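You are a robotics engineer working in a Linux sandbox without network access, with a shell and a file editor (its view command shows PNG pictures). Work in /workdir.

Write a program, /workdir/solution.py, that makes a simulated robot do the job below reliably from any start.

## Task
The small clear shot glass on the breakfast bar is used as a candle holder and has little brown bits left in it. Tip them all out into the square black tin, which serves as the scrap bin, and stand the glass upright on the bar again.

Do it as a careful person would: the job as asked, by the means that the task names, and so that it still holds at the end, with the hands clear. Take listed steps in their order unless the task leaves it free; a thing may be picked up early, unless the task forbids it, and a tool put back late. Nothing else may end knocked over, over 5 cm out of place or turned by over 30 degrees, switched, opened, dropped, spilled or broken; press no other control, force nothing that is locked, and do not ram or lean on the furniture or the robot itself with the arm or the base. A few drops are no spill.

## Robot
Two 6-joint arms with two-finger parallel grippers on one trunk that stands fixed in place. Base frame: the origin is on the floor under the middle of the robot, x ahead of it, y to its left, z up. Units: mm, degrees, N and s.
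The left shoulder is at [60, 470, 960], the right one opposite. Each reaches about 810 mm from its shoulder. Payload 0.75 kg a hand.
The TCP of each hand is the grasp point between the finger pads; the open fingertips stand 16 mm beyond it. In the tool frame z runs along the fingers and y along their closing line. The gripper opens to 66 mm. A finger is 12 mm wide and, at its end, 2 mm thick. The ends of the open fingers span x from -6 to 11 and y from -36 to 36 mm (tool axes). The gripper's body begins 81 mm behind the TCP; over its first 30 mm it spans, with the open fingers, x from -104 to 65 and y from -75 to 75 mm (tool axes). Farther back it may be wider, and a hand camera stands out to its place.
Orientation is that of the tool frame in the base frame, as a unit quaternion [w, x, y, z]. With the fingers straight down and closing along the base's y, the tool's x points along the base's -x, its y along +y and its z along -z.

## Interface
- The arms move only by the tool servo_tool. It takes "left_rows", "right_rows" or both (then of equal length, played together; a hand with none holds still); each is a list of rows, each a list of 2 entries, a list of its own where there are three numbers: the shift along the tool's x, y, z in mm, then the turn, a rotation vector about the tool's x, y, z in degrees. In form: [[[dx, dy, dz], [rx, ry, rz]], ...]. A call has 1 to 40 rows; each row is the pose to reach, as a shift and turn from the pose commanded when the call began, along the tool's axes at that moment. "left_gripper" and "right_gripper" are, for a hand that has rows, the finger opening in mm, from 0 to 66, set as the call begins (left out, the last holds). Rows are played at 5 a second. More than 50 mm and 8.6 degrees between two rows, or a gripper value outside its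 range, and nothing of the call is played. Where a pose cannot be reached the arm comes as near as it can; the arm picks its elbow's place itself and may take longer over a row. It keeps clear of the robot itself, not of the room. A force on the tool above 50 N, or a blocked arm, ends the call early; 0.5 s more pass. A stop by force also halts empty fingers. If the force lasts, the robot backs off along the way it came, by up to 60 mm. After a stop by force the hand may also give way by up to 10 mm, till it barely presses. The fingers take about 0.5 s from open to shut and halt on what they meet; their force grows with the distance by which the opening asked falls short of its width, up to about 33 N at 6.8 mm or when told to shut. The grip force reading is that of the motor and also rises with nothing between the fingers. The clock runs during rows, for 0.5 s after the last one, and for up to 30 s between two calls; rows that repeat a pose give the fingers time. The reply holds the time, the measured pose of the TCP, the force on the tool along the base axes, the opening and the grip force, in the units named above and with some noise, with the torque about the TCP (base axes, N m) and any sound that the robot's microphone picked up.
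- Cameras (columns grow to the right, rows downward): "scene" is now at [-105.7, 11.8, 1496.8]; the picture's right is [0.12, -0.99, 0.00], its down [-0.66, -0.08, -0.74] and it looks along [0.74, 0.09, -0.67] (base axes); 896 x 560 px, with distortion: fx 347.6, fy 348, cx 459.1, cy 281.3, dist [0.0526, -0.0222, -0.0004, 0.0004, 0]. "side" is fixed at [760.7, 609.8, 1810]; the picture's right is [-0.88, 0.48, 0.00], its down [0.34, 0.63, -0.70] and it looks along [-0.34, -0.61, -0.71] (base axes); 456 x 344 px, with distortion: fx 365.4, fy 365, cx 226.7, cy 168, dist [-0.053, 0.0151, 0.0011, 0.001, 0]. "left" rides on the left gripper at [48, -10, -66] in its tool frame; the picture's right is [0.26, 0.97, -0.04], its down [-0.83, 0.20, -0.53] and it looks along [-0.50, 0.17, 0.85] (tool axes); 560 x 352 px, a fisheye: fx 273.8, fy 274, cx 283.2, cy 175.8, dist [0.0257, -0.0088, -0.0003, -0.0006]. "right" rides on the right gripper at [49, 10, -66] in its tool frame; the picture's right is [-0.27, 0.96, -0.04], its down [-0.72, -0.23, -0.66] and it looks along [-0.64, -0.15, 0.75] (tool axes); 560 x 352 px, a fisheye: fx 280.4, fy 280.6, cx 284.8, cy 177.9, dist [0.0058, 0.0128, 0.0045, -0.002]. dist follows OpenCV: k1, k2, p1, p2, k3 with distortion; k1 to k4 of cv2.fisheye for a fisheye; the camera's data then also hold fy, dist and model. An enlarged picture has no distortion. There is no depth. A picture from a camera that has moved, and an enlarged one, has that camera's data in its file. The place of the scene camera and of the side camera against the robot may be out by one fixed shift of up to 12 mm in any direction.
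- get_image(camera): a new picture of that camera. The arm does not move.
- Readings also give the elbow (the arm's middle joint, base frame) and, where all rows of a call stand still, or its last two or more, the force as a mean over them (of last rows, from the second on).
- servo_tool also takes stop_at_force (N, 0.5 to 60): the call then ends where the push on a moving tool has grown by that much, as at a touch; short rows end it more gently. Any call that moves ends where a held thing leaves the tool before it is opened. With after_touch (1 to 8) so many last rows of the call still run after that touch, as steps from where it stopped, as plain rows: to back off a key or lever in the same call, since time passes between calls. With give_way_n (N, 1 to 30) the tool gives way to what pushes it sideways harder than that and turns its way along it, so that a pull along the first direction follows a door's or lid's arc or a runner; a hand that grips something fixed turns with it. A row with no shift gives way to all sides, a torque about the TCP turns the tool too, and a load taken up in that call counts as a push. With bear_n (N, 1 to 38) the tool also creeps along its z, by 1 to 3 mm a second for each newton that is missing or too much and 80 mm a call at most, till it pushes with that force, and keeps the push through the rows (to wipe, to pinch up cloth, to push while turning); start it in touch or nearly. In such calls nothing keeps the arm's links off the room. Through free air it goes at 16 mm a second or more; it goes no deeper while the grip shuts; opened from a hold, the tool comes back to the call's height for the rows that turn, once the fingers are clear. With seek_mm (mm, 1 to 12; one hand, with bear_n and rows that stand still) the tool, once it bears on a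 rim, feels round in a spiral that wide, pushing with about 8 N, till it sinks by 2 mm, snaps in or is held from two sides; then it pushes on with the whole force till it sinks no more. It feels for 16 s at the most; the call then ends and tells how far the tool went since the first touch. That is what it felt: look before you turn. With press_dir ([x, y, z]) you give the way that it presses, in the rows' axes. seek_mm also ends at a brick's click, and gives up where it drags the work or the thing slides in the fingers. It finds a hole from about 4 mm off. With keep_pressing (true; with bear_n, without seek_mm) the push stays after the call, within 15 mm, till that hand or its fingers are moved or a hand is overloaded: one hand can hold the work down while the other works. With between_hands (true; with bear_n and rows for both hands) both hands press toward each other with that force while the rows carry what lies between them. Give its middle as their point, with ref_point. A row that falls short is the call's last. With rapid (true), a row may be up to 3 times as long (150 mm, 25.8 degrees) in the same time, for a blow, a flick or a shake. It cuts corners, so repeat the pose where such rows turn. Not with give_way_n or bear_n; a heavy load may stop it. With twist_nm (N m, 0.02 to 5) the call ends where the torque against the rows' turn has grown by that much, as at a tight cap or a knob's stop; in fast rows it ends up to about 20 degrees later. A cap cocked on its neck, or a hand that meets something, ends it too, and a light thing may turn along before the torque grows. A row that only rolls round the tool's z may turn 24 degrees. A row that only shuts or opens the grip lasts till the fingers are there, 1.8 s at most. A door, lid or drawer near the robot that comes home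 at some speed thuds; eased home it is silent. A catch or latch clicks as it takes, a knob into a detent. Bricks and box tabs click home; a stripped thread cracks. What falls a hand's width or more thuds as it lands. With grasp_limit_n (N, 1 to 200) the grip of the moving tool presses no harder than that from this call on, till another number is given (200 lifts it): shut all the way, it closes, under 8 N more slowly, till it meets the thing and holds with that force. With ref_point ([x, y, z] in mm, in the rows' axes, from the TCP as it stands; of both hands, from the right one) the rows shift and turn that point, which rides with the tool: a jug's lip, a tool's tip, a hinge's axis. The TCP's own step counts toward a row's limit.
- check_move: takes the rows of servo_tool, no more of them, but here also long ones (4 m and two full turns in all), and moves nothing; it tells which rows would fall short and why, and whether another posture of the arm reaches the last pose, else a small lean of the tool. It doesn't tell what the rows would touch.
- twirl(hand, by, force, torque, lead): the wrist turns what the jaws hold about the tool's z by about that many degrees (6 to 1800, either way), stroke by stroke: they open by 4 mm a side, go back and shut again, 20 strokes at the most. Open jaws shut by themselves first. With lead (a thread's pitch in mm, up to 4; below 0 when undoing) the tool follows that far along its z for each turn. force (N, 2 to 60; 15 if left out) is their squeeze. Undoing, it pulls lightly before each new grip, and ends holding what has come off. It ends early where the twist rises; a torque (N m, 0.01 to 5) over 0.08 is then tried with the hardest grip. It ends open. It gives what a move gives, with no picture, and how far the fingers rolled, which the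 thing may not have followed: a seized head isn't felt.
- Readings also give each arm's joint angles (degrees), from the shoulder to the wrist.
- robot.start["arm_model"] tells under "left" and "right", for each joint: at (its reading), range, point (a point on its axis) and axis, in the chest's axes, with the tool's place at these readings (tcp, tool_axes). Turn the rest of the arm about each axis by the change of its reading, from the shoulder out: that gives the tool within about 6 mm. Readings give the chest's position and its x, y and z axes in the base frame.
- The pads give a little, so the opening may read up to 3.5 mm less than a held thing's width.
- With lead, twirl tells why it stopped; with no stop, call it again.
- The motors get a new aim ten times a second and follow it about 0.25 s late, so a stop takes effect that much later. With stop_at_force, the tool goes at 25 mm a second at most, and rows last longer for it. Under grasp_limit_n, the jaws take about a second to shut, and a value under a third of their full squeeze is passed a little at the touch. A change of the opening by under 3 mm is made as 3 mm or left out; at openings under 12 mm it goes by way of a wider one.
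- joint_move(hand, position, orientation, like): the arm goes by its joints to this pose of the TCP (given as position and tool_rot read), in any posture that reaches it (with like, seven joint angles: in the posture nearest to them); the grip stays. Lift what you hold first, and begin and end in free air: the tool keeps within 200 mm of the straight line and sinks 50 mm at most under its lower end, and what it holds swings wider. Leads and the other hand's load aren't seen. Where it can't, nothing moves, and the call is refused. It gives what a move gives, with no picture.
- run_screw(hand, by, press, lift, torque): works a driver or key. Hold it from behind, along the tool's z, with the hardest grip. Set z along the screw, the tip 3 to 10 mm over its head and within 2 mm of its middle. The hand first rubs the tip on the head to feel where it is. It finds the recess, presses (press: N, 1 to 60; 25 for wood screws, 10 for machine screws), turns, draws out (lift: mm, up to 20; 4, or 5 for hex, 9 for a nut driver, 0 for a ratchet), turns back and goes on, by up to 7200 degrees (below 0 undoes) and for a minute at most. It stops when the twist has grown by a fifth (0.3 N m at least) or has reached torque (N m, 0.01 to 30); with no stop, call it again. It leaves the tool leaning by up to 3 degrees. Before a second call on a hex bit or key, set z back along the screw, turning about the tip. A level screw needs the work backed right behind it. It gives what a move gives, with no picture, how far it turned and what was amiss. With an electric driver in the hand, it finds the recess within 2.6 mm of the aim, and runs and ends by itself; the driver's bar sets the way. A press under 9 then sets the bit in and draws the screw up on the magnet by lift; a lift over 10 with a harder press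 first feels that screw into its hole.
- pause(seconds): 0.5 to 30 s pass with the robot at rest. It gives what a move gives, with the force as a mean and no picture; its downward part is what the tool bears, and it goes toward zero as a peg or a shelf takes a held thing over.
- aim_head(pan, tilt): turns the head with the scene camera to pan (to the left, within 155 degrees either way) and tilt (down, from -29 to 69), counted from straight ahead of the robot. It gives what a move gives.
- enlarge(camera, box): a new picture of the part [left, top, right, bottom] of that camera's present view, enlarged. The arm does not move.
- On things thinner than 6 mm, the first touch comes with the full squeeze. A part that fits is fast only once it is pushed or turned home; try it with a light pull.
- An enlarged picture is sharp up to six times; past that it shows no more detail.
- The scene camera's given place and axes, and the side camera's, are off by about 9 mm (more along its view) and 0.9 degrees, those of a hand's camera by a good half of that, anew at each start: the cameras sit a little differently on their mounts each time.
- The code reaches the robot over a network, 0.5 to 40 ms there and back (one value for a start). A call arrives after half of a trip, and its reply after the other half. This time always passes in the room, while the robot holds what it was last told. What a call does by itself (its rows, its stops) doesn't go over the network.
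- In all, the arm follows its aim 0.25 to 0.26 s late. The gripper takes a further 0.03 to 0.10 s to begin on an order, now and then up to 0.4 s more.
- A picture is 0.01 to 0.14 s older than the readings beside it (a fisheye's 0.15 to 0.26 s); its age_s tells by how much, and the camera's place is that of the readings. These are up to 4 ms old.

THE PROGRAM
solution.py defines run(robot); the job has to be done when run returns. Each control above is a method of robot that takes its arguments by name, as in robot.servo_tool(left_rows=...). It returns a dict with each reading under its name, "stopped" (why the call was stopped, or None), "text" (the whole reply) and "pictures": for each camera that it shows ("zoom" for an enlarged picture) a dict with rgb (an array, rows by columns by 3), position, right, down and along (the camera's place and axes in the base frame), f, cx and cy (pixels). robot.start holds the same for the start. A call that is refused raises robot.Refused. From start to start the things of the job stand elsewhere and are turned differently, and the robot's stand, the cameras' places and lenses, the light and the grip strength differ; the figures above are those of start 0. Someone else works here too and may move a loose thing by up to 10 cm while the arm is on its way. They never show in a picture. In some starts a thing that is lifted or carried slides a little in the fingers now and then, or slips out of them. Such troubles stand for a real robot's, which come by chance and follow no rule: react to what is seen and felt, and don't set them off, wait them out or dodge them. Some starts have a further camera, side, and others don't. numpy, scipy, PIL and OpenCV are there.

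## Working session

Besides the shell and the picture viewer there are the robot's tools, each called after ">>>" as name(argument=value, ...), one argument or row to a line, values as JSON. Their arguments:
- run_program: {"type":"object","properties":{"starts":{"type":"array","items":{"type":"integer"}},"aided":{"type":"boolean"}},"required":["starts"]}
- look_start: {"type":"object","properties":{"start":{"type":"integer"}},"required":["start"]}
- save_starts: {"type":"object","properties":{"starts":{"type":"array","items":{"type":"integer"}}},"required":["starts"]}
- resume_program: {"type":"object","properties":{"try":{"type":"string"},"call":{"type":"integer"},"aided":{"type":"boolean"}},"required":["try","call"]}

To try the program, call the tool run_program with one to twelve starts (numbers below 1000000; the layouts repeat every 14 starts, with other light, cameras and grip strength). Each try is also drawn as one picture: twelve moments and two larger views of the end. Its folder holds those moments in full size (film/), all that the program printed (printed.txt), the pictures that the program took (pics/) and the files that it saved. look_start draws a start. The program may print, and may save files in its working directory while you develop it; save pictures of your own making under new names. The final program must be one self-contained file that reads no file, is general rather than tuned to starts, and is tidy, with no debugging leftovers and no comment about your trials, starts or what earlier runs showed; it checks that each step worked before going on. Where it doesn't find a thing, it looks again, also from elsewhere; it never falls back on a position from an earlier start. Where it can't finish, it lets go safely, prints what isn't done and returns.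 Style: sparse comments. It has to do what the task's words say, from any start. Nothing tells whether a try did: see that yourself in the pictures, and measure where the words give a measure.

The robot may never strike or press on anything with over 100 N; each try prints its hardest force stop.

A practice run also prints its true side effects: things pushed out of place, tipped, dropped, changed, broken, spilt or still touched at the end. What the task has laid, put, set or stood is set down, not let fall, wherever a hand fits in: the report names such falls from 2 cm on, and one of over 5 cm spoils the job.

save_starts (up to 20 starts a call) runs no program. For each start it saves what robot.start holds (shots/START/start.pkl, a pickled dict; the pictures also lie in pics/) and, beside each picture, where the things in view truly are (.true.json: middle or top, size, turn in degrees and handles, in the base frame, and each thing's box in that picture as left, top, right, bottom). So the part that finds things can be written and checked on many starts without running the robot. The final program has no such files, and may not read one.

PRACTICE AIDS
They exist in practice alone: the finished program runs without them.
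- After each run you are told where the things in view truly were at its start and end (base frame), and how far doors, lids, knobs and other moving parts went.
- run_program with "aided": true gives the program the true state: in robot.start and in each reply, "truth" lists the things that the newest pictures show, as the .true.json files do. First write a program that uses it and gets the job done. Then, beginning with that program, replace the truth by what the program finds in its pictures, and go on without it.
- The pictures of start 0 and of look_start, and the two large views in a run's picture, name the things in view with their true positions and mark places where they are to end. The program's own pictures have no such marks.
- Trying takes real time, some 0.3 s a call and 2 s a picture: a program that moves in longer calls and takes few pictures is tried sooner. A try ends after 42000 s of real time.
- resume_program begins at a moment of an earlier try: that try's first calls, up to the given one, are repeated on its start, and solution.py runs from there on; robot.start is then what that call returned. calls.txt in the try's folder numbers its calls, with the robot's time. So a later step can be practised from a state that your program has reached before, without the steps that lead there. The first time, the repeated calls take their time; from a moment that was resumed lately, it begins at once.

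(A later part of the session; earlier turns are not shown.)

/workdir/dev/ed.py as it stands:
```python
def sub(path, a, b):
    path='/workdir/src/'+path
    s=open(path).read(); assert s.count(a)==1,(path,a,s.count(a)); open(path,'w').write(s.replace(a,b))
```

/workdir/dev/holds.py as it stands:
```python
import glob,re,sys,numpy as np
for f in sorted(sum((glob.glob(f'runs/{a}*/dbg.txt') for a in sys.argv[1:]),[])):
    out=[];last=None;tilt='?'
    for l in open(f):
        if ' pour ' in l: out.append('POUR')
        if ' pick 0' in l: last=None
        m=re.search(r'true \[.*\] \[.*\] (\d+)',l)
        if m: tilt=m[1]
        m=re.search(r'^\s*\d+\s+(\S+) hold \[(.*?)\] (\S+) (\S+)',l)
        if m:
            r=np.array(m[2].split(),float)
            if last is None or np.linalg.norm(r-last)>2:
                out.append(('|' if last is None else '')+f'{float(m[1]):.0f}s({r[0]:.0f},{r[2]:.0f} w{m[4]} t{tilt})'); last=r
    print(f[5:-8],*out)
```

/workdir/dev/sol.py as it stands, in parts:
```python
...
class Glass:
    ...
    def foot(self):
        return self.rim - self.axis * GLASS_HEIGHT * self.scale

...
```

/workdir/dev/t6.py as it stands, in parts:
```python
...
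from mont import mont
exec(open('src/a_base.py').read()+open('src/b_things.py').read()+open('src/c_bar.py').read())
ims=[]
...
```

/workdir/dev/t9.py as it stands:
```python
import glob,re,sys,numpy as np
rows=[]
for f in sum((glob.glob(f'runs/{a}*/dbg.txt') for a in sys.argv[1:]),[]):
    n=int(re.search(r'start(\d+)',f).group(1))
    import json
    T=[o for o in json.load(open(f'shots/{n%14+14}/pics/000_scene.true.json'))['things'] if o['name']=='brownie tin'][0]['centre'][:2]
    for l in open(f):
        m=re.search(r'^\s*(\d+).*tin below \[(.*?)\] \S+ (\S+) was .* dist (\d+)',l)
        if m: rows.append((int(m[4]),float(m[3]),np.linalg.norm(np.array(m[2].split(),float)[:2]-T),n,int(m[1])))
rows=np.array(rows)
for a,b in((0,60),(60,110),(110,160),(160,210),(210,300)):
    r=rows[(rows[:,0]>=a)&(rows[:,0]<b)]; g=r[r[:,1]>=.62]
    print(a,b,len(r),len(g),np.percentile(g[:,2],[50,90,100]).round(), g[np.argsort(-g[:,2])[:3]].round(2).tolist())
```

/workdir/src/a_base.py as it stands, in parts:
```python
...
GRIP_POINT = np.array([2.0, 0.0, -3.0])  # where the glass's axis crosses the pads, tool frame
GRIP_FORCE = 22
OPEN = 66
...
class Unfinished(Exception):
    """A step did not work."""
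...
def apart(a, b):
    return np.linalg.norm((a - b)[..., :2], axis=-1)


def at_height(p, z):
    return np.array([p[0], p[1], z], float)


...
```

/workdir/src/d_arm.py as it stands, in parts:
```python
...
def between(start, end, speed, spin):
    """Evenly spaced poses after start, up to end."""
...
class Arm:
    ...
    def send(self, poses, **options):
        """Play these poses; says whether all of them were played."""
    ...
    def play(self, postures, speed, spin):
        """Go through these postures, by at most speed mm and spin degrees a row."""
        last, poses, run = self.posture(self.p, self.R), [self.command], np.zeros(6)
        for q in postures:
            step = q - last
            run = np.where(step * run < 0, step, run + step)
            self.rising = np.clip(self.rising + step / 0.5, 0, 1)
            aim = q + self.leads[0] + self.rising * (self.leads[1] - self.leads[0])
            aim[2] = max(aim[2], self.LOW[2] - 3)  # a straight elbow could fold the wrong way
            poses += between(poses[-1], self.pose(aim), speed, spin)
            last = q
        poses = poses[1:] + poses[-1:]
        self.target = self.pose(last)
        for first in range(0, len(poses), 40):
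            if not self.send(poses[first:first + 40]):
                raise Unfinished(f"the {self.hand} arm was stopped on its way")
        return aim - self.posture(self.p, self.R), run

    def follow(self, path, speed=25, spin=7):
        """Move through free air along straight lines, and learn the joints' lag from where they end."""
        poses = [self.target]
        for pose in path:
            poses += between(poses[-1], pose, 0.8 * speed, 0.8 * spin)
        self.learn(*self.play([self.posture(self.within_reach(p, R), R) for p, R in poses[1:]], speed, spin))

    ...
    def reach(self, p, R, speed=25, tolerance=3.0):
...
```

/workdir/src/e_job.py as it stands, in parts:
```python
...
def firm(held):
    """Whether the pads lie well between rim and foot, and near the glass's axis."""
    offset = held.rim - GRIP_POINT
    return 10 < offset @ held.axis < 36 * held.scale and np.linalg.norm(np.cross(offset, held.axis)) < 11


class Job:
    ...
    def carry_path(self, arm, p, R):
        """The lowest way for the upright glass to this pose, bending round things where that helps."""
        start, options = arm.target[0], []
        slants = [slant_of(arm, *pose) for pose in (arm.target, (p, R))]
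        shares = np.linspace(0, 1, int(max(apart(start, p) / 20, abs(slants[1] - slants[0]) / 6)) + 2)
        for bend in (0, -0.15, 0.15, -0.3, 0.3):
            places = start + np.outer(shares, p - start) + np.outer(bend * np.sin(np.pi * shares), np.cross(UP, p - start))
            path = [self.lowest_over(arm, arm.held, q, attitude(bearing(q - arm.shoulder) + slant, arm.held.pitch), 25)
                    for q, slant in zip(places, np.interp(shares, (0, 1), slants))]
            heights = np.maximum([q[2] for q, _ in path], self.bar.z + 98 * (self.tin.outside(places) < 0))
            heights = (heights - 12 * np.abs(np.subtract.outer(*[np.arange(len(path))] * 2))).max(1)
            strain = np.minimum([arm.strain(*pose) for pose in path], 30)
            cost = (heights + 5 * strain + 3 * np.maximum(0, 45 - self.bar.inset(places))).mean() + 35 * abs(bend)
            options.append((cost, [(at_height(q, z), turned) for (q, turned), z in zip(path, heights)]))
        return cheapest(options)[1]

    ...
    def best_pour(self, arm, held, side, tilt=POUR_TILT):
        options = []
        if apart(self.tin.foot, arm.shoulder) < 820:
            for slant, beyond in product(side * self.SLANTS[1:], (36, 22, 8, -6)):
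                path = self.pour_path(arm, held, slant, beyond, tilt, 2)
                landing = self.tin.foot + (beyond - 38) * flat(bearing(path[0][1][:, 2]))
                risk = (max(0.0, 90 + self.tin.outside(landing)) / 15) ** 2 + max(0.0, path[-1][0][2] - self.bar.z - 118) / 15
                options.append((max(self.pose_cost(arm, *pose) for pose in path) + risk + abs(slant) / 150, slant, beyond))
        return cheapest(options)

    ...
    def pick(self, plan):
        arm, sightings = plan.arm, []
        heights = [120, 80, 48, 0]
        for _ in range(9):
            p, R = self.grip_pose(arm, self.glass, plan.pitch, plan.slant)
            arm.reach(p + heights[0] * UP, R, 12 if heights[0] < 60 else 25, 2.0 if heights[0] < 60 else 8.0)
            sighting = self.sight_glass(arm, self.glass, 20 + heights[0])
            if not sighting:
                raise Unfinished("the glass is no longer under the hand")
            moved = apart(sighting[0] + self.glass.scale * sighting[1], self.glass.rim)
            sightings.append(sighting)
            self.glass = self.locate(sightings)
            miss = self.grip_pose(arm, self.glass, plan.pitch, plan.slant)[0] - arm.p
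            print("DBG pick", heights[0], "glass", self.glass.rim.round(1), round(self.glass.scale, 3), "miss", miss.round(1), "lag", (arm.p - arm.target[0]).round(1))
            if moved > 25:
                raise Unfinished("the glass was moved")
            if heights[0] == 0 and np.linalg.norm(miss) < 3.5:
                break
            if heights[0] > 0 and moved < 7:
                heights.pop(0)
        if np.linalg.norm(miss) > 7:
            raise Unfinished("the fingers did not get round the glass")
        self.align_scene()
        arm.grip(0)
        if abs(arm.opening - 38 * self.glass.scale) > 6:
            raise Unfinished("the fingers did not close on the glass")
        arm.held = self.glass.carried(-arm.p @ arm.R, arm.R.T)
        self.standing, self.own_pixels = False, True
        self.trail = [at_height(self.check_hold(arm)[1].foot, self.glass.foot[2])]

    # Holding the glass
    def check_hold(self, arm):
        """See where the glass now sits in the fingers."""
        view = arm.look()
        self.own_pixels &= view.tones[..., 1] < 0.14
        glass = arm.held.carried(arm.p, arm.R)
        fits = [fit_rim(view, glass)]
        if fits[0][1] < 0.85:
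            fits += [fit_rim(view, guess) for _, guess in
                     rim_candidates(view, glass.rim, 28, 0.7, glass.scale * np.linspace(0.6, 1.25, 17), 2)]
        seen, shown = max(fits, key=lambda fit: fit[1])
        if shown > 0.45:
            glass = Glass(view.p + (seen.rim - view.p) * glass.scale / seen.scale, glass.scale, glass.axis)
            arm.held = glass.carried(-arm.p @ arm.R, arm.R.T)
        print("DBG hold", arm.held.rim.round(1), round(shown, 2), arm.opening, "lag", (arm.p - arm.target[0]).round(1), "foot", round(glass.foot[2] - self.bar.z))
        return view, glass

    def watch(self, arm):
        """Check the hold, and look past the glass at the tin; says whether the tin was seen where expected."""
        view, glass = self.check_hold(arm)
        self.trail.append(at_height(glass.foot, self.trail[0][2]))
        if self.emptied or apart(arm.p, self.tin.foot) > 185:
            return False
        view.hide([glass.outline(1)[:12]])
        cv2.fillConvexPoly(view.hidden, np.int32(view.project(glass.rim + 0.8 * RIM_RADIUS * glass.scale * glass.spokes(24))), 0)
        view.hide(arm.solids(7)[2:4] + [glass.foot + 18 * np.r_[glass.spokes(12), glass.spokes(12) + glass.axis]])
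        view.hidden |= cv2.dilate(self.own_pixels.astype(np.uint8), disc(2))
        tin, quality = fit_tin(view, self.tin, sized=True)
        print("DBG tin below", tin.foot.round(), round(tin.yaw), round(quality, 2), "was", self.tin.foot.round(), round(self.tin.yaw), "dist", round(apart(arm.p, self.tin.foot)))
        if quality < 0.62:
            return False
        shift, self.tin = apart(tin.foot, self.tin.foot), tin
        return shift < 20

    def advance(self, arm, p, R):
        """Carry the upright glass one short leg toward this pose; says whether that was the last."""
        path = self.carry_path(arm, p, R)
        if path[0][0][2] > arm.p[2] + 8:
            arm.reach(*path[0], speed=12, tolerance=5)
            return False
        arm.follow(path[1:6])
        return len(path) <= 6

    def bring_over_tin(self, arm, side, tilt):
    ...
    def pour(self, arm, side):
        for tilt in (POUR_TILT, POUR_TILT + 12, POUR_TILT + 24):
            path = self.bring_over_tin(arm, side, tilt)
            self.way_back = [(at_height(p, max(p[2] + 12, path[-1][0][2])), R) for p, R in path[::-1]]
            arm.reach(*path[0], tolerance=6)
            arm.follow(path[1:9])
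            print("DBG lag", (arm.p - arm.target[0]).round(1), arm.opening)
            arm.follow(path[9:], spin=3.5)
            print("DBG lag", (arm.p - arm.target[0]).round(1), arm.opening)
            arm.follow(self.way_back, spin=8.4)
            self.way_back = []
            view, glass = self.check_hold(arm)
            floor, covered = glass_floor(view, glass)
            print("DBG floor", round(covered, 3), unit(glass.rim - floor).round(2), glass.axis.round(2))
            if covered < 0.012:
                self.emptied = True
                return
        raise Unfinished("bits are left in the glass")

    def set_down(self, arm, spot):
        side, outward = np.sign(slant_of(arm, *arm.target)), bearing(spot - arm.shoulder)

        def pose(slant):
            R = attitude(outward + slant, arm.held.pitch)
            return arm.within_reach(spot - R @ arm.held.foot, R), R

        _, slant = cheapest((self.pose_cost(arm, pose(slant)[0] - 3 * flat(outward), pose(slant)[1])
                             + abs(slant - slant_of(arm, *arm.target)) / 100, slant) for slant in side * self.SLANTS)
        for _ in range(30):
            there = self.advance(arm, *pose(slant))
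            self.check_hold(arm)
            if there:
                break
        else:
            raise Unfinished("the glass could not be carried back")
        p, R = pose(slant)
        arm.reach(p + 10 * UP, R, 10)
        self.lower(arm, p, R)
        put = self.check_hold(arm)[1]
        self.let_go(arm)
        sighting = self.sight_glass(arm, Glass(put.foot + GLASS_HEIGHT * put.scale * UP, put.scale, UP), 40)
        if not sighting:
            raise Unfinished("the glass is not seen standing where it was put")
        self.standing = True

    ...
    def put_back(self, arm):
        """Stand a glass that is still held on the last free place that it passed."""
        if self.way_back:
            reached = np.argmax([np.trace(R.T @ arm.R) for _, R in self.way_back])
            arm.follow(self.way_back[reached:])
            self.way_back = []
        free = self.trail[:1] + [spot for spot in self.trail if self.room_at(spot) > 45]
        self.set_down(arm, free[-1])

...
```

View /tmp/m.png

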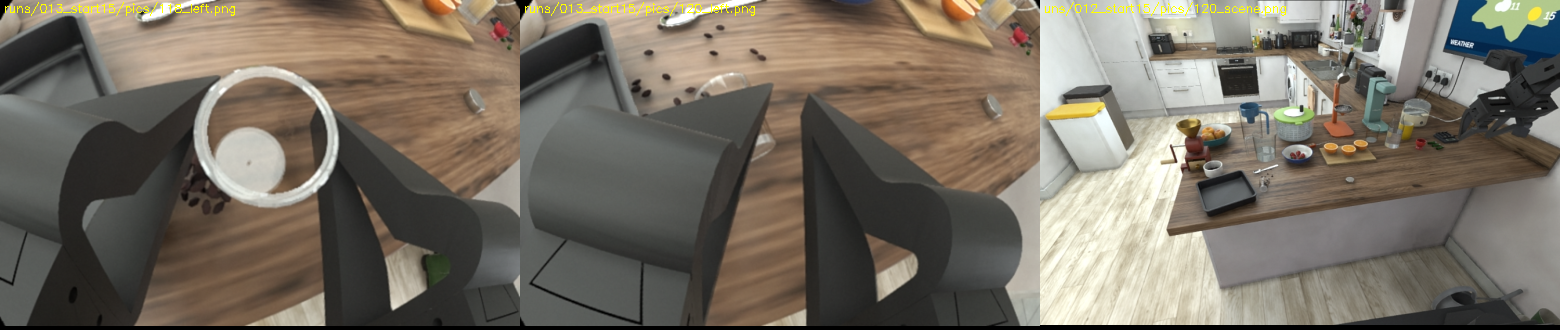

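>>> run_program(
  starts=[33,34,35,36,37,38,39,40,41,42,43,44],
  aided=true,
)

```text
start 33: the program ran to its end; ended at 113 s after 75 calls; force stops 0; side effects: none; picture: runs/014_start33/film.png
truly, at the start (base frame, mm): shot glass middle [730.0, -347.0, 898.0], turned -79.0 degrees; brownie tin middle [458.0, -134.0, 891.0], turned -146.0 degrees; coffee mill crank middle [482.0, 288.0, 930.0], turned to 0.0 degrees (shut 0.0, open 360.0)
truly, at the end (base frame, mm): shot glass middle [733.0, -348.0, 898.0], turned -69.0 degrees; brownie tin middle [458.0, -134.0, 891.0], turned -146.0 degrees; coffee mill crank middle [482.0, 288.0, 930.0], turned to 0.0 degrees (shut 0.0, open 360.0)
truly, parts that move: coffee mill crank turns from 0 (shut) to 360 (open) degrees: 0 at the start, 0 to 0 on the way, 0 at the end; grounds drawer slides from 0 (shut) to 72 (open) mm: 0 at the start, 0 to 0 on the way, 0 at the end
Done: the bits are in the tin and the glass stands on the bar.

start 34: the program ran to its end; ended at 159 s after 114 calls; force stops 0; side effects: none; picture: runs/014_start34/film.png
truly, at the start (base frame, mm): shot glass middle [618.0, -372.0, 988.0], turned -155.0 degrees; brownie tin middle [524.0, -60.0, 980.0], turned 96.0 degrees; tealight middle [585.0, -583.0, 967.0], turned -43.0 degrees
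truly, at the end (base frame, mm): shot glass middle [622.0, -370.0, 988.0], turned -148.0 degrees; brownie tin middle [524.0, -60.0, 980.0], turned 96.0 degrees; tealight middle [585.0, -583.0, 967.0], turned -43.0 degrees
truly, parts that move: grounds drawer slides from 0 (shut) to 79 (open) mm: 0 at the start, 0 to 0 on the way, 0 at the end; coffee mill crank turns from 0 (shut) to 360 (open) degrees: 0 at the start, 0 to 0 on the way, 0 at the end
Done: the bits are in the tin and the glass stands on the bar.

start 35: the program ran to its end; ended at 117 s after 80 calls; force stops 0; side effects: none; picture: runs/014_start35/film.png
truly, at the start (base frame, mm): shot glass middle [552.0, -494.0, 991.0], turned -111.0 degrees; brownie tin middle [495.0, -15.0, 983.0], turned -22.0 degrees; tealight middle [538.0, -588.0, 970.0], turned 99.0 degrees
truly, at the end (base frame, mm): shot glass middle [549.0, -482.0, 991.0], turned -110.0 degrees; brownie tin middle [495.0, -15.0, 983.0], turned -22.0 degrees; tealight middle [538.0, -588.0, 970.0], turned 99.0 degrees
truly, parts that move: grounds drawer slides from 0 (shut) to 79 (open) mm: 0 at the start, 0 to 0 on the way, 0 at the end; coffee mill crank turns from 0 (shut) to 360 (open) degrees: 0 at the start, 0 to 0 on the way, 0 at the end
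Done: the bits are in the tin and the glass stands on the bar.

start 36: the program ran to its end; ended at 115 s after 73 calls; force stops 0; side effects: none; picture: runs/014_start36/film.png
truly, at the start (base frame, mm): shot glass middle [727.0, -199.0, 904.0], turned -72.0 degrees; brownie tin middle [524.0, -22.0, 897.0], turned -42.0 degrees; coffee mill crank middle [485.0, 446.0, 936.0], turned to 0.0 degrees (shut 0.0, open 360.0); grounds drawer middle [557.0, 355.0, 898.0], slid to 0.0 (shut 0.0, open 72.0)
truly, at the end (base frame, mm): shot glass middle [728.0, -198.0, 904.0], turned -73.0 degrees; brownie tin middle [524.0, -22.0, 897.0], turned -42.0 degrees; coffee mill crank middle [485.0, 446.0, 936.0], turned to 0.0 degrees (shut 0.0, open 360.0); grounds drawer middle [557.0, 355.0, 898.0], slid to 0.0 (shut 0.0, open 72.0)
truly, parts that move: coffee mill crank turns from 0 (shut) to 360 (open) degrees: 0 at the start, 0 to 0 on the way, 0 at the end; grounds drawer slides from 0 (shut) to 72 (open) mm: 0 at the start, 0 to 0 on the way, 0 at the end
Done: the bits are in the tin and the glass stands on the bar.

start 37: the program ran to its end; ended at 92 s after 57 calls; force stops 0; side effects: none; picture: runs/014_start37/film.png
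truly, at the start (base frame, mm): shot glass middle [427.0, -673.0, 884.0], turned -116.0 degrees; brownie tin middle [400.0, -426.0, 877.0], turned 40.0 degrees; teaspoon middle [558.0, -446.0, 862.0], turned 10.0 degrees; bean ramekin middle [597.0, -329.0, 879.0], turned -36.0 degrees; strawberry middle [577.0, -590.0, 876.0], turned 130.0 degrees; water jug middle [671.0, -418.0, 926.0], turned 62.0 degrees; strawberry middle [571.0, -617.0, 876.0], turned -157.0 degrees; strawberry middle [605.0, -588.0, 876.0], turned 59.0 degrees; berry bowl middle [593.0, -608.0, 880.0], turned -85.0 degrees; strawberry middle [594.0, -632.0, 876.0], turned -85.0 degrees; strawberry middle [615.0, -613.0, 876.0], turned -13.0 degrees
truly, at the end (base frame, mm): shot glass middle [430.0, -677.0, 884.0], turned -101.0 degrees; brownie tin middle [400.0, -426.0, 877.0], turned 40.0 degrees
truly, parts that move: grounds drawer slides from 0 (shut) to 70 (open) mm: 0 at the start, 0 to 0 on the way, 0 at the end; coffee mill crank turns from 0 (shut) to 360 (open) degrees: 0 at the start, 0 to 0 on the way, 0 at the end
Done: the bits are in the tin and the glass stands on the bar.

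start 38: the program ran to its end; ended at 154 s after 110 calls; force stops 0; side effects: none; picture: runs/014_start38/film.png
truly, at the start (base frame, mm): shot glass middle [465.0, -692.0, 864.0], turned -94.0 degrees; brownie tin middle [366.0, -445.0, 857.0], turned 4.0 degrees; bean ramekin middle [555.0, -337.0, 859.0], turned -65.0 degrees; teaspoon middle [520.0, -445.0, 842.0], turned 33.0 degrees
truly, at the end (base frame, mm): shot glass middle [467.0, -695.0, 864.0], turned -85.0 degrees; brownie tin middle [366.0, -445.0, 857.0], turned 4.0 degrees
truly, parts that move: grounds drawer slides from 0 (shut) to 69 (open) mm: 0 at the start, 0 to 0 on the way, 0 at the end; coffee mill crank turns from 0 (shut) to 360 (open) degrees: 0 at the start, 0 to 0 on the way, 0 at the end
Done: the bits are in the tin and the glass stands on the bar.

start 39: the program ran to its end; ended at 127 s after 84 calls; force stops 0; side effects: none; picture: runs/014_start39/film.png
truly, at the start (base frame, mm): shot glass middle [770.0, -250.0, 895.0], turned 119.0 degrees; brownie tin middle [465.0, 15.0, 888.0], turned -14.0 degrees; coffee mill crank middle [457.0, 413.0, 927.0], turned to 0.0 degrees (shut 0.0, open 360.0); grounds drawer middle [534.0, 326.0, 889.0], slid to 0.0 (shut 0.0, open 72.0)
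truly, at the end (base frame, mm): shot glass middle [771.0, -251.0, 895.0], turned 118.0 degrees; brownie tin middle [465.0, 15.0, 888.0], turned -14.0 degrees; coffee mill crank middle [457.0, 413.0, 927.0], turned to 0.0 degrees (shut 0.0, open 360.0); grounds drawer middle [534.0, 326.0, 889.0], slid to 0.0 (shut 0.0, open 72.0)
truly, parts that move: coffee mill crank turns from 0 (shut) to 360 (open) degrees: 0 at the start, 0 to 0 on the way, 0 at the end; grounds drawer slides from 0 (shut) to 72 (open) mm: 0 at the start, 0 to 0 on the way, 0 at the end
Done: the bits are in the tin and the glass stands on the bar.

start 40: the program ran to its end; ended at 112 s after 77 calls; force stops 0; side effects: none; picture: runs/014_start40/film.png
truly, at the start (base frame, mm): shot glass middle [585.0, -561.0, 901.0], turned 115.0 degrees; brownie tin middle [502.0, -112.0, 894.0], turned 68.0 degrees
truly, at the end (base frame, mm): shot glass middle [589.0, -568.0, 901.0], turned 92.0 degrees; brownie tin middle [502.0, -112.0, 894.0], turned 68.0 degrees
truly, parts that move: grounds drawer slides from 0 (shut) to 72 (open) mm: 0 at the start, 0 to 0 on the way, 0 at the end; coffee mill crank turns from 0 (shut) to 360 (open) degrees: 0 at the start, 0 to 0 on the way, 0 at the end
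Done: the bits are in the tin and the glass stands on the bar.

start 41: the program ran to its end; ended at 100 s after 62 calls; force stops 0; side effects: none; picture: runs/014_start41/film.png
truly, at the start (base frame, mm): shot glass middle [500.0, -535.0, 870.0], turned 2.0 degrees; brownie tin middle [436.0, -326.0, 863.0], turned -36.0 degrees; teaspoon middle [616.0, -297.0, 847.0], turned -37.0 degrees; bean ramekin middle [611.0, -177.0, 865.0], turned -49.0 degrees
truly, at the end (base frame, mm): shot glass middle [504.0, -533.0, 870.0], turned 40.0 degrees; brownie tin middle [436.0, -326.0, 863.0], turned -36.0 degrees
truly, parts that move: grounds drawer slides from 0 (shut) to 70 (open) mm: 0 at the start, 0 to 0 on the way, 0 at the end
Done: the bits are in the tin and the glass stands on the bar.

start 42: the program ran to its end; ended at 106 s after 68 calls; force stops 0; side effects: none; picture: runs/014_start42/film.png
truly, at the start (base frame, mm): shot glass middle [755.0, -309.0, 997.0], turned -163.0 degrees; brownie tin middle [442.0, -69.0, 989.0], turned -11.0 degrees; coffee mill crank middle [340.0, 416.0, 1033.0], turned to 0.0 degrees (shut 0.0, open 360.0); grounds drawer middle [434.0, 327.0, 991.0], slid to 0.0 (shut 0.0, open 80.0); apple middle [599.0, 477.0, 1013.0], turned -38.0 degrees; bean ramekin middle [457.0, 198.0, 992.0], turned -31.0 degrees; fruit bowl middle [641.0, 492.0, 1006.0], turned -40.0 degrees; orange middle [650.0, 535.0, 1016.0]; apple middle [676.0, 466.0, 1011.0], turned -40.0 degrees
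truly, at the end (base frame, mm): shot glass middle [762.0, -307.0, 997.0], turned -162.0 degrees; brownie tin middle [442.0, -69.0, 989.0], turned -11.0 degrees; coffee mill crank middle [340.0, 416.0, 1033.0], turned to 0.0 degrees (shut 0.0, open 360.0); grounds drawer middle [434.0, 327.0, 991.0], slid to 0.0 (shut 0.0, open 80.0); apple middle [599.0, 477.0, 1013.0], turned -38.0 degrees; bean ramekin middle [457.0, 198.0, 992.0], turned -31.0 degrees; fruit bowl middle [641.0, 492.0, 1006.0], turned -40.0 degrees; orange middle [650.0, 535.0, 1016.0]; apple middle [676.0, 466.0, 1011.0], turned -40.0 degrees
truly, parts that move: coffee mill crank turns from 0 (shut) to 360 (open) degrees: 0 at the start, 0 to 0 on the way, 0 at the end; grounds drawer slides from 0 (shut) to 80 (open) mm: 0 at the start, 0 to 0 on the way, 0 at the end
Done: the bits are in the tin and the glass stands on the bar.

start 43: the program ran to its end; ended at 213 s after 126 calls; force stops 0; side effects: none; picture: runs/014_start43/film.png
truly, at the start (base frame, mm): shot glass middle [729.0, -227.0, 889.0], turned 104.0 degrees; brownie tin middle [695.0, 172.0, 882.0], turned 20.0 degrees
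truly, at the end (base frame, mm): shot glass middle [641.0, -19.0, 889.0], turned 136.0 degrees; brownie tin middle [695.0, 172.0, 882.0], turned 20.0 degrees
truly, parts that move: grounds drawer slides from 0 (shut) to 71 (open) mm: 0 at the start, 0 to 0 on the way, 0 at the end; coffee mill crank turns from 0 (shut) to 360 (open) degrees: 0 at the start, 0 to 0 on the way, 0 at the end
Done: the bits are in the tin and the glass stands on the bar.

start 44: the program ran to its end; ended at 118 s after 78 calls; force stops 0; side effects: none; picture: runs/014_start44/film.png
truly, at the start (base frame, mm): shot glass middle [661.0, -147.0, 951.0], turned -27.0 degrees; brownie tin middle [371.0, 165.0, 943.0], turned 104.0 degrees; coffee mill crank middle [367.0, 583.0, 985.0], turned to 0.0 degrees (shut 0.0, open 360.0); grounds drawer middle [450.0, 491.0, 945.0], slid to 0.0 (shut 0.0, open 77.0); bean ramekin middle [522.0, 283.0, 946.0], turned -39.0 degrees; apple middle [619.0, 622.0, 966.0], turned -41.0 degrees; water jug middle [667.0, 342.0, 997.0], turned 174.0 degrees; fruit bowl middle [660.0, 634.0, 959.0], turned -44.0 degrees
truly, at the end (base frame, mm): shot glass middle [662.0, -147.0, 951.0], turned -27.0 degrees; brownie tin middle [371.0, 165.0, 943.0], turned 104.0 degrees; coffee mill crank middle [367.0, 583.0, 985.0], turned to 0.0 degrees (shut 0.0, open 360.0); grounds drawer middle [450.0, 491.0, 945.0], slid to 0.0 (shut 0.0, open 77.0); apple middle [619.0, 622.0, 966.0], turned -41.0 degrees
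truly, parts that move: coffee mill crank turns from 0 (shut) to 360 (open) degrees: 0 at the start, 0 to 0 on the way, 0 at the end; grounds drawer slides from 0 (shut) to 77 (open) mm: 0 at the start, 0 to 0 on the way, 0 at the end
Done: the bits are in the tin and the glass stands on the bar.
```

```bash
cd /workdir && ls runs/014_start33/film | tail -4; grep -H "PROBLEM\|MOVED\|TEXT" runs/014_*/dbg.txt | cut -c6-170; python3 dev/holds.py 012 014 | awk 'NF>5'; python3 dev/t9.py 014; grep -h " floor" runs/01[0-4]*/dbg.txt | awk '{printf "%s ",$4}'; echo; grep -h " pour" runs/014*/dbg.txt | cut -c10- | head -5
```

```text
08_87s.png
09_98s.png
10_104s.png
11_113s.png
014_start34/dbg.txt: 32  36.3 PROBLEM Unfinished('the glass slid in the fingers') 
014_start38/dbg.txt: 34  40.0 PROBLEM Unfinished('the glass slid in the fingers') 
012_start15 |49s(21,-19 w35.5 t0) |121s(20,-11 w35.9 t0)
012_start23 |34s(16,-18 w33.6 t1) 41s(18,-22 w32.6 t5) POUR 72s(23,-31 w31.0 t4) 80s(21,-34 w30.7 t7)
012_start27 |30s(16,-21 w33.6 t0) POUR 69s(17,-26 w31.9 t0)
012_start29 |48s(20,-18 w34.2 t3) 53s(12,-16 w34.8 t6) 57s(4,-12 w35.4 t8) 60s(1,-9 w35.7 t9) |125s(17,-11 w35.1 t0) POUR 160s(19,-14 w34.8 t2)
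014_start34 |31s(21,-20 w39.4 t0) 36s(4,-14 w39.8 t7) |94s(19,-21 w38.7 t1) POUR 130s(19,-24 w37.9 t2)
014_start35 |29s(21,-22 w38.7 t1) 41s(23,-28 w37.4 t2) POUR 75s(3,-14 w34.9 t10)
014_start38 |35s(17,-18 w33.3 t2) 40s(4,-12 w34.6 t6) |89s(19,-17 w33.6 t1) POUR
014_start40 |36s(15,-18 w35.3 t4) 41s(13,-17 w35.3 t3) 48s(15,-20 w35.0 t4) POUR 80s(23,-29 w33.1 t4) 91s(26,-32 w32.7 t3)
014_start41 |34s(16,-20 w33.8 t0) 39s(16,-24 w32.8 t1) POUR 72s(18,-30 w31.6 t2) 77s(20,-34 w31.0 t5)
014_start42 |38s(16,-13 w40.5 t1) 43s(16,-17 w39.6 t4) POUR 79s(18,-19 w39.4 t5)
014_start43 |70s(18,-18 w34.5 t4) |140s(21,-12 w35.3 t0) POUR 195s(21,-15 w34.6 t1)
0 60 20 20 [11. 15. 17.] [[6.0, 0.95, 17.03, 44.0, 43.0], [36.0, 0.85, 15.26, 40.0, 46.0], [40.0, 0.86, 15.13, 44.0, 39.0]]
60 110 9 7 [ 9. 12. 12.] [[100.0, 0.68, 12.21, 39.0, 50.0], [66.0, 0.76, 11.7, 41.0, 33.0], [78.0, 0.74, 10.2, 36.0, 39.0]]
110 160 6 5 [ 9. 17. 19.] [[159.0, 0.82, 19.1, 37.0, 26.0], [153.0, 0.88, 15.03, 33.0, 42.0], [145.0, 0.93, 8.6, 41.0, 31.0]]
160 210 5 1 [19. 19. 19.] [[168.0, 0.75, 18.68, 38.0, 34.0]]
0.0 0.0 0.001 0.001 0.001 0.0 0.003 0.001 0.0 0.0 0.001 0.0 0.002 0.002 0.0 0.001 0.0 0.0 0.0 0.0 0.0 0.0 0.0 0.0 0.0 0.0 0.001 0.002 0.0 0.0 0.001 0.0 0.0 0.003 0.0 0.0 0.004 0.006 0.003 0.0 0.003 0.0 0.0 0.0 
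 pour 0.4 [60, 36] [84, 84, 84, 84, 84, 84, 84, 84, 84, 84, 84, 84, 84, 84, 93, 107, 112, 112, 112]
 pour 0.2 [32, 22] [84, 84, 84, 84, 84, 84, 84, 84, 84, 84, 84, 84, 84, 93, 107, 120, 126, 126, 126]
 pour 0.4 [22, 22] [84, 84, 84, 84, 84, 84, 84, 84, 84, 84, 84, 84, 84, 84, 96, 108, 110, 110, 110]
 pour 0.3 [-32, 36] [84, 84, 84, 84, 84, 84, 84, 84, 84, 84, 84, 84, 84, 85, 93, 100, 104, 104, 104]
 pour 0.4 [60, 36] [84, 84, 84, 84, 84, 84, 84, 84, 84, 84, 84, 84, 84, 87, 99, 104, 104, 104, 103]Traceback (most recent call last):
  File "/workdir/dev/t9.py", line 13, in <module>
    print(a,b,len(r),len(g),np.percentile(g[:,2],[50,90,100]).round(), g[np.argsort(-g[:,2])[:3]].round(2).tolist())
                            ~~~~~~~~~~~~~^^^^^^^^^^^^^^^^^^^^
    return _quantile_unchecked(
        a, q, axis, out, overwrite_input, method, keepdims, weights)
    return _ureduce(a,
                    func=_quantile_ureduce_func,
    ...<5 lines>...
                    overwrite_input=overwrite_input,
                    method=method)
    r = func(a, **kwargs)
    result = _quantile(arr,
                       quantiles=q,
    ...<2 lines>...
                       out=out,
                       weights=wgt)
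    slices_having_nans = np.isnan(arr[-1, ...])
                                  ~~~^^^^^^^^^
IndexError: index -1 is out of bounds for axis 0 with size 0
```

```bash
cd /workdir && sed -i 's/,(160,210),(210,300))/,(160,300))/; s/np.percentile(g\[:,2\],\[50,90,100\]).round()/len(g) and np.percentile(g[:,2],[50,90,100]).round()/' dev/t9.py && python3 - <<'E'
import sys; sys.path.insert(0,'dev')
from ed import sub
sub('e_job.py','''            heights = (heights - 12 * np.abs(np.subtract.outer(*[np.arange(len(path))] * 2))).max(1)
''','''            heights = ndimage.maximum_filter1d(heights, 3)
''')
sub('e_job.py','''        if path[0][0][2] > arm.p[2] + 8:
            arm.reach(*path[0], speed=12, tolerance=5)
            return False
        arm.follow(path[1:6])
        return len(path) <= 6
''','''        heights = np.array([q[2] for q, _ in path[1:7]])
        if heights[0] > arm.p[2] + 9:
            arm.reach(at_height(path[0][0], heights[0]), path[0][1], speed=12, tolerance=6)
            return False
        steps = np.cumprod(heights < heights[0] + 9).sum()
        arm.follow(path[1:steps + 1], speed=28, spin=8.4)
        return steps == len(path) - 1
''')
sub('e_job.py','''        self.trail.append(at_height(glass.foot, self.trail[0][2]))
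        if self.emptied or apart(''','''        if apart(''')
sub('e_job.py','''        self.standing, self.own_pixels = False, True
        self.trail = [at_height(self.check_hold(arm)[1].foot, self.glass.foot[2])]
''','''        self.standing, self.own_pixels, self.trail = False, True, []
        self.check_hold(arm)
''')
sub('e_job.py','''        print("DBG hold"''','''        self.trail.append(at_height(glass.foot, self.glass.foot[2]))
        print("DBG hold"''')
sub('e_job.py','def set_down(self, arm, spot):','def set_down(self, arm, spot, nearest=False):')
sub('e_job.py','''            if there:
                break
        else:''','''            if there:
                break
            if not (nearest or firm(arm.held)):
                raise Unfinished("the glass slid in the fingers")
        else:''')
sub('e_job.py','self.set_down(arm, free[-1])','self.set_down(arm, min(free, key=lambda spot: apart(spot, self.trail[-1])), nearest=True)')
sub('e_job.py','on the last free place','on the nearest free place')
sub('e_job.py','arm.follow(path[1:9])','arm.follow(path[1:8], spin=8.4)')
sub('e_job.py','arm.follow(path[9:], spin=3.5)','arm.follow(path[8:], spin=5.6)')
sub('e_job.py','arm.follow(self.way_back, spin=8.4)','arm.follow(self.way_back, spin=17)')
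sub('d_arm.py','between(poses[-1], pose, 0.8 * speed, 0.8 * spin)','between(poses[-1], pose, 0.8 * speed, 0.92 * spin)')
sub('d_arm.py','if not self.send(poses[first:first + 40]):','if not self.send(poses[first:first + 40], rapid=spin > 8.6):')
sub('a_base.py','GRIP_FORCE = 22','GRIP_FORCE = 33')
E
sh build.sh
```

```text
(no output)
```

>>> run_program(
  starts=[15,23,29,35,38,40,41,12],
  aided=true,
)

```text
start 15: the program ran to its end; ended at 316 s after 220 calls; force stops 0; side effects: none; picture: runs/015_start15/film.png
truly, at the start (base frame, mm): shot glass middle [729.0, -227.0, 889.0], turned 104.0 degrees; brownie tin middle [695.0, 172.0, 882.0], turned 20.0 degrees
truly, at the end (base frame, mm): shot glass middle [636.0, -16.0, 889.0], turned 118.0 degrees; brownie tin middle [695.0, 172.0, 882.0], turned 20.0 degrees
truly, parts that move: grounds drawer slides from 0 (shut) to 71 (open) mm: 0 at the start, 0 to 0 on the way, 0 at the end; coffee mill crank turns from 0 (shut) to 360 (open) degrees: 0 at the start, 0 to 0 on the way, 0 at the end
Done: the bits are in the tin and the glass stands on the bar.

start 23: the program ran to its end; ended at 85 s after 62 calls; force stops 0; side effects: none; picture: runs/015_start23/film.png
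truly, at the start (base frame, mm): shot glass middle [427.0, -673.0, 884.0], turned -116.0 degrees; brownie tin middle [400.0, -426.0, 877.0], turned 40.0 degrees; teaspoon middle [558.0, -445.0, 862.0], turned 10.0 degrees; bean ramekin middle [598.0, -329.0, 879.0], turned -36.0 degrees; water jug middle [671.0, -417.0, 926.0], turned 62.0 degrees
truly, at the end (base frame, mm): shot glass middle [430.0, -675.0, 884.0], turned -113.0 degrees; brownie tin middle [400.0, -426.0, 877.0], turned 40.0 degrees
truly, parts that move: grounds drawer slides from 0 (shut) to 70 (open) mm: 0 at the start, 0 to 0 on the way, 0 at the end; coffee mill crank turns from 0 (shut) to 360 (open) degrees: 0 at the start, 0 to 0 on the way, 0 at the end
Done: the bits are in the tin and the glass stands on the bar.

start 29: the program ran to its end; ended at 321 s after 223 calls; force stops 0; side effects: none; picture: runs/015_start29/film.png
truly, at the start (base frame, mm): shot glass middle [729.0, -227.0, 889.0], turned 104.0 degrees; brownie tin middle [695.0, 172.0, 882.0], turned 20.0 degrees
truly, at the end (base frame, mm): shot glass middle [583.0, 54.0, 889.0], turned 176.0 degrees; brownie tin middle [695.0, 172.0, 882.0], turned 20.0 degrees
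truly, parts that move: grounds drawer slides from 0 (shut) to 71 (open) mm: 0 at the start, 0 to 0 on the way, 0 at the end; coffee mill crank turns from 0 (shut) to 360 (open) degrees: 0 at the start, 0 to 0 on the way, 0 at the end
Done: the bits are in the tin and the glass stands on the bar.

start 35: the program ran to its end; ended at 99 s after 76 calls; force stops 0; side effects: none; picture: runs/015_start35/film.png
truly, at the start (base frame, mm): shot glass middle [552.0, -494.0, 991.0], turned -111.0 degrees; brownie tin middle [495.0, -15.0, 983.0], turned -22.0 degrees; tealight middle [538.0, -588.0, 970.0], turned 99.0 degrees
truly, at the end (base frame, mm): shot glass middle [559.0, -499.0, 991.0], turned -112.0 degrees; brownie tin middle [495.0, -15.0, 983.0], turned -22.0 degrees; tealight middle [538.0, -588.0, 970.0], turned 99.0 degrees
truly, parts that move: grounds drawer slides from 0 (shut) to 79 (open) mm: 0 at the start, 0 to 0 on the way, 0 at the end; coffee mill crank turns from 0 (shut) to 360 (open) degrees: 0 at the start, 0 to 0 on the way, 0 at the end
Done: the bits are in the tin and the glass stands on the bar.

start 38: the program ran to its end; ended at 87 s after 65 calls; force stops 0; side effects: none; picture: runs/015_start38/film.png
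truly, at the start (base frame, mm): shot glass middle [465.0, -692.0, 864.0], turned -94.0 degrees; brownie tin middle [366.0, -445.0, 857.0], turned 4.0 degrees; bean ramekin middle [555.0, -337.0, 859.0], turned -65.0 degrees; teaspoon middle [520.0, -445.0, 842.0], turned 33.0 degrees
truly, at the end (base frame, mm): shot glass middle [468.0, -690.0, 864.0], turned -80.0 degrees; brownie tin middle [366.0, -445.0, 857.0], turned 4.0 degrees
truly, parts that move: grounds drawer slides from 0 (shut) to 69 (open) mm: 0 at the start, 0 to 0 on the way, 0 at the end; coffee mill crank turns from 0 (shut) to 360 (open) degrees: 0 at the start, 0 to 0 on the way, 0 at the end
Done: the bits are in the tin and the glass stands on the bar.

start 40: the program ran to its end; ended at 101 s after 78 calls; force stops 0; side effects: none; picture: runs/015_start40/film.png
truly, at the start (base frame, mm): shot glass middle [585.0, -561.0, 901.0], turned 115.0 degrees; brownie tin middle [502.0, -112.0, 894.0], turned 68.0 degrees
truly, at the end (base frame, mm): shot glass middle [589.0, -563.0, 901.0], turned 114.0 degrees; brownie tin middle [502.0, -112.0, 894.0], turned 68.0 degrees
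truly, parts that move: grounds drawer slides from 0 (shut) to 72 (open) mm: 0 at the start, 0 to 0 on the way, 0 at the end; coffee mill crank turns from 0 (shut) to 360 (open) degrees: 0 at the start, 0 to 0 on the way, 0 at the end
Done: the bits are in the tin and the glass stands on the bar.

start 41: the program ran to its end; ended at 132 s after 96 calls; force stops 0; side effects: none; picture: runs/015_start41/film.png
truly, at the start (base frame, mm): shot glass middle [500.0, -535.0, 870.0], turned 2.0 degrees; brownie tin middle [436.0, -326.0, 863.0], turned -36.0 degrees; teaspoon middle [616.0, -297.0, 847.0], turned -37.0 degrees; bean ramekin middle [611.0, -177.0, 865.0], turned -49.0 degrees
truly, at the end (base frame, mm): shot glass middle [501.0, -536.0, 870.0], turned 39.0 degrees; brownie tin middle [436.0, -326.0, 863.0], turned -36.0 degrees
truly, parts that move: grounds drawer slides from 0 (shut) to 70 (open) mm: 0 at the start, 0 to 0 on the way, 0 at the end
Done: the bits are in the tin and the glass stands on the bar.

start 12: the program ran to its end; ended at 152 s after 113 calls; force stops 0; side effects: none; picture: runs/015_start12/film.png
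truly, at the start (base frame, mm): shot glass middle [585.0, -560.0, 901.0], turned 115.0 degrees; brownie tin middle [502.0, -112.0, 894.0], turned 68.0 degrees
truly, at the end (base frame, mm): shot glass middle [588.0, -563.0, 901.0], turned 110.0 degrees; brownie tin middle [502.0, -112.0, 894.0], turned 68.0 degrees
truly, parts that move: grounds drawer slides from 0 (shut) to 72 (open) mm: 0 at the start, 0 to 0 on the way, 0 at the end; coffee mill crank turns from 0 (shut) to 360 (open) degrees: 0 at the start, 0 to 0 on the way, 0 at the end
Done: the bits are in the tin and the glass stands on the bar.
```

```bash
cd /workdir && ls && wc -l src/*.py && python3 dev/holds.py 015 | tail -60; grep -H "PROBLEM\|MOVED\|TEXT" runs/015_*/dbg.txt
```

```text
__pycache__
build.sh
dev
pics
runs
shots
solution.py
src
src_v1
start0
  139 src/a_base.py
  222 src/b_things.py
   74 src/c_bar.py
  185 src/d_arm.py
  515 src/e_job.py
   38 src/z_dev.py
 1173 total
015_start12 |33s(20,-18 w35.8 t2) 40s(4,-12 w36.7 t1) |91s(20,-18 w35.5 t3) POUR 122s(20,-25 w34.0 t4)
015_start15 |47s(17,-18 w34.3 t0) 51s(7,-13 w35.9 t1) 54s(6,-11 w35.9 t2) |117s(16,-16 w34.7 t0) 125s(17,-19 w33.5 t1) |197s(17,-11 w36.3 t0) |257s(12,-11 w35.9 t0) 262s(11,-16 w34.7 t5) POUR
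015_start23 |33s(19,-18 w33.9 t1) 41s(18,-20 w33.0 t2) POUR
015_start29 |45s(18,-16 w34.8 t3) 52s(8,-15 w34.8 t10) 55s(3,-12 w35.4 t13) |120s(16,-16 w34.8 t2) 124s(2,-12 w35.4 t14) |197s(16,-17 w34.2 t3) 200s(12,-15 w34.8 t8) |262s(17,-12 w35.4 t0) POUR 290s(17,-14 w34.8 t1) 294s(16,-18 w33.9 t4)
015_start35 |35s(16,-21 w39.2 t0) 40s(11,-16 w39.6 t2) 50s(9,-18 w38.9 t2) POUR 67s(12,-23 w38.0 t4) 76s(14,-25 w37.6 t6)
015_start38 |32s(18,-18 w33.3 t1) POUR
015_start40 |40s(16,-18 w35.3 t5) POUR 72s(19,-23 w33.8 t3) 77s(20,-25 w33.4 t4)
015_start41 |33s(16,-19 w33.6 t0) 36s(8,-18 w35.3 t3) 37s(0,-11 w34.8 t3) |83s(15,-19 w34.0 t0) POUR
runs/015_start12/dbg.txt: 30  39.7 PROBLEM Unfinished('the glass slid in the fingers') 
runs/015_start15/dbg.txt: 40  53.0 PROBLEM Unfinished('the glass slid in the fingers') 
runs/015_start15/dbg.txt:148 200.7 TEXT stopped in row 10 (left hand): the held thing left the tool; the commanded pose is now the measured one
runs/015_start15/dbg.txt:148 200.7 PROBLEM Unfinished('the glass slipped out of the fingers') 
runs/015_start29/dbg.txt: 39  54.7 PROBLEM Unfinished('the glass slid in the fingers') 
runs/015_start29/dbg.txt: 90 124.5 PROBLEM Unfinished('the glass slid in the fingers') 
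runs/015_start41/dbg.txt: 31  37.0 PROBLEM Unfinished('the glass slid in the fingers') 
```

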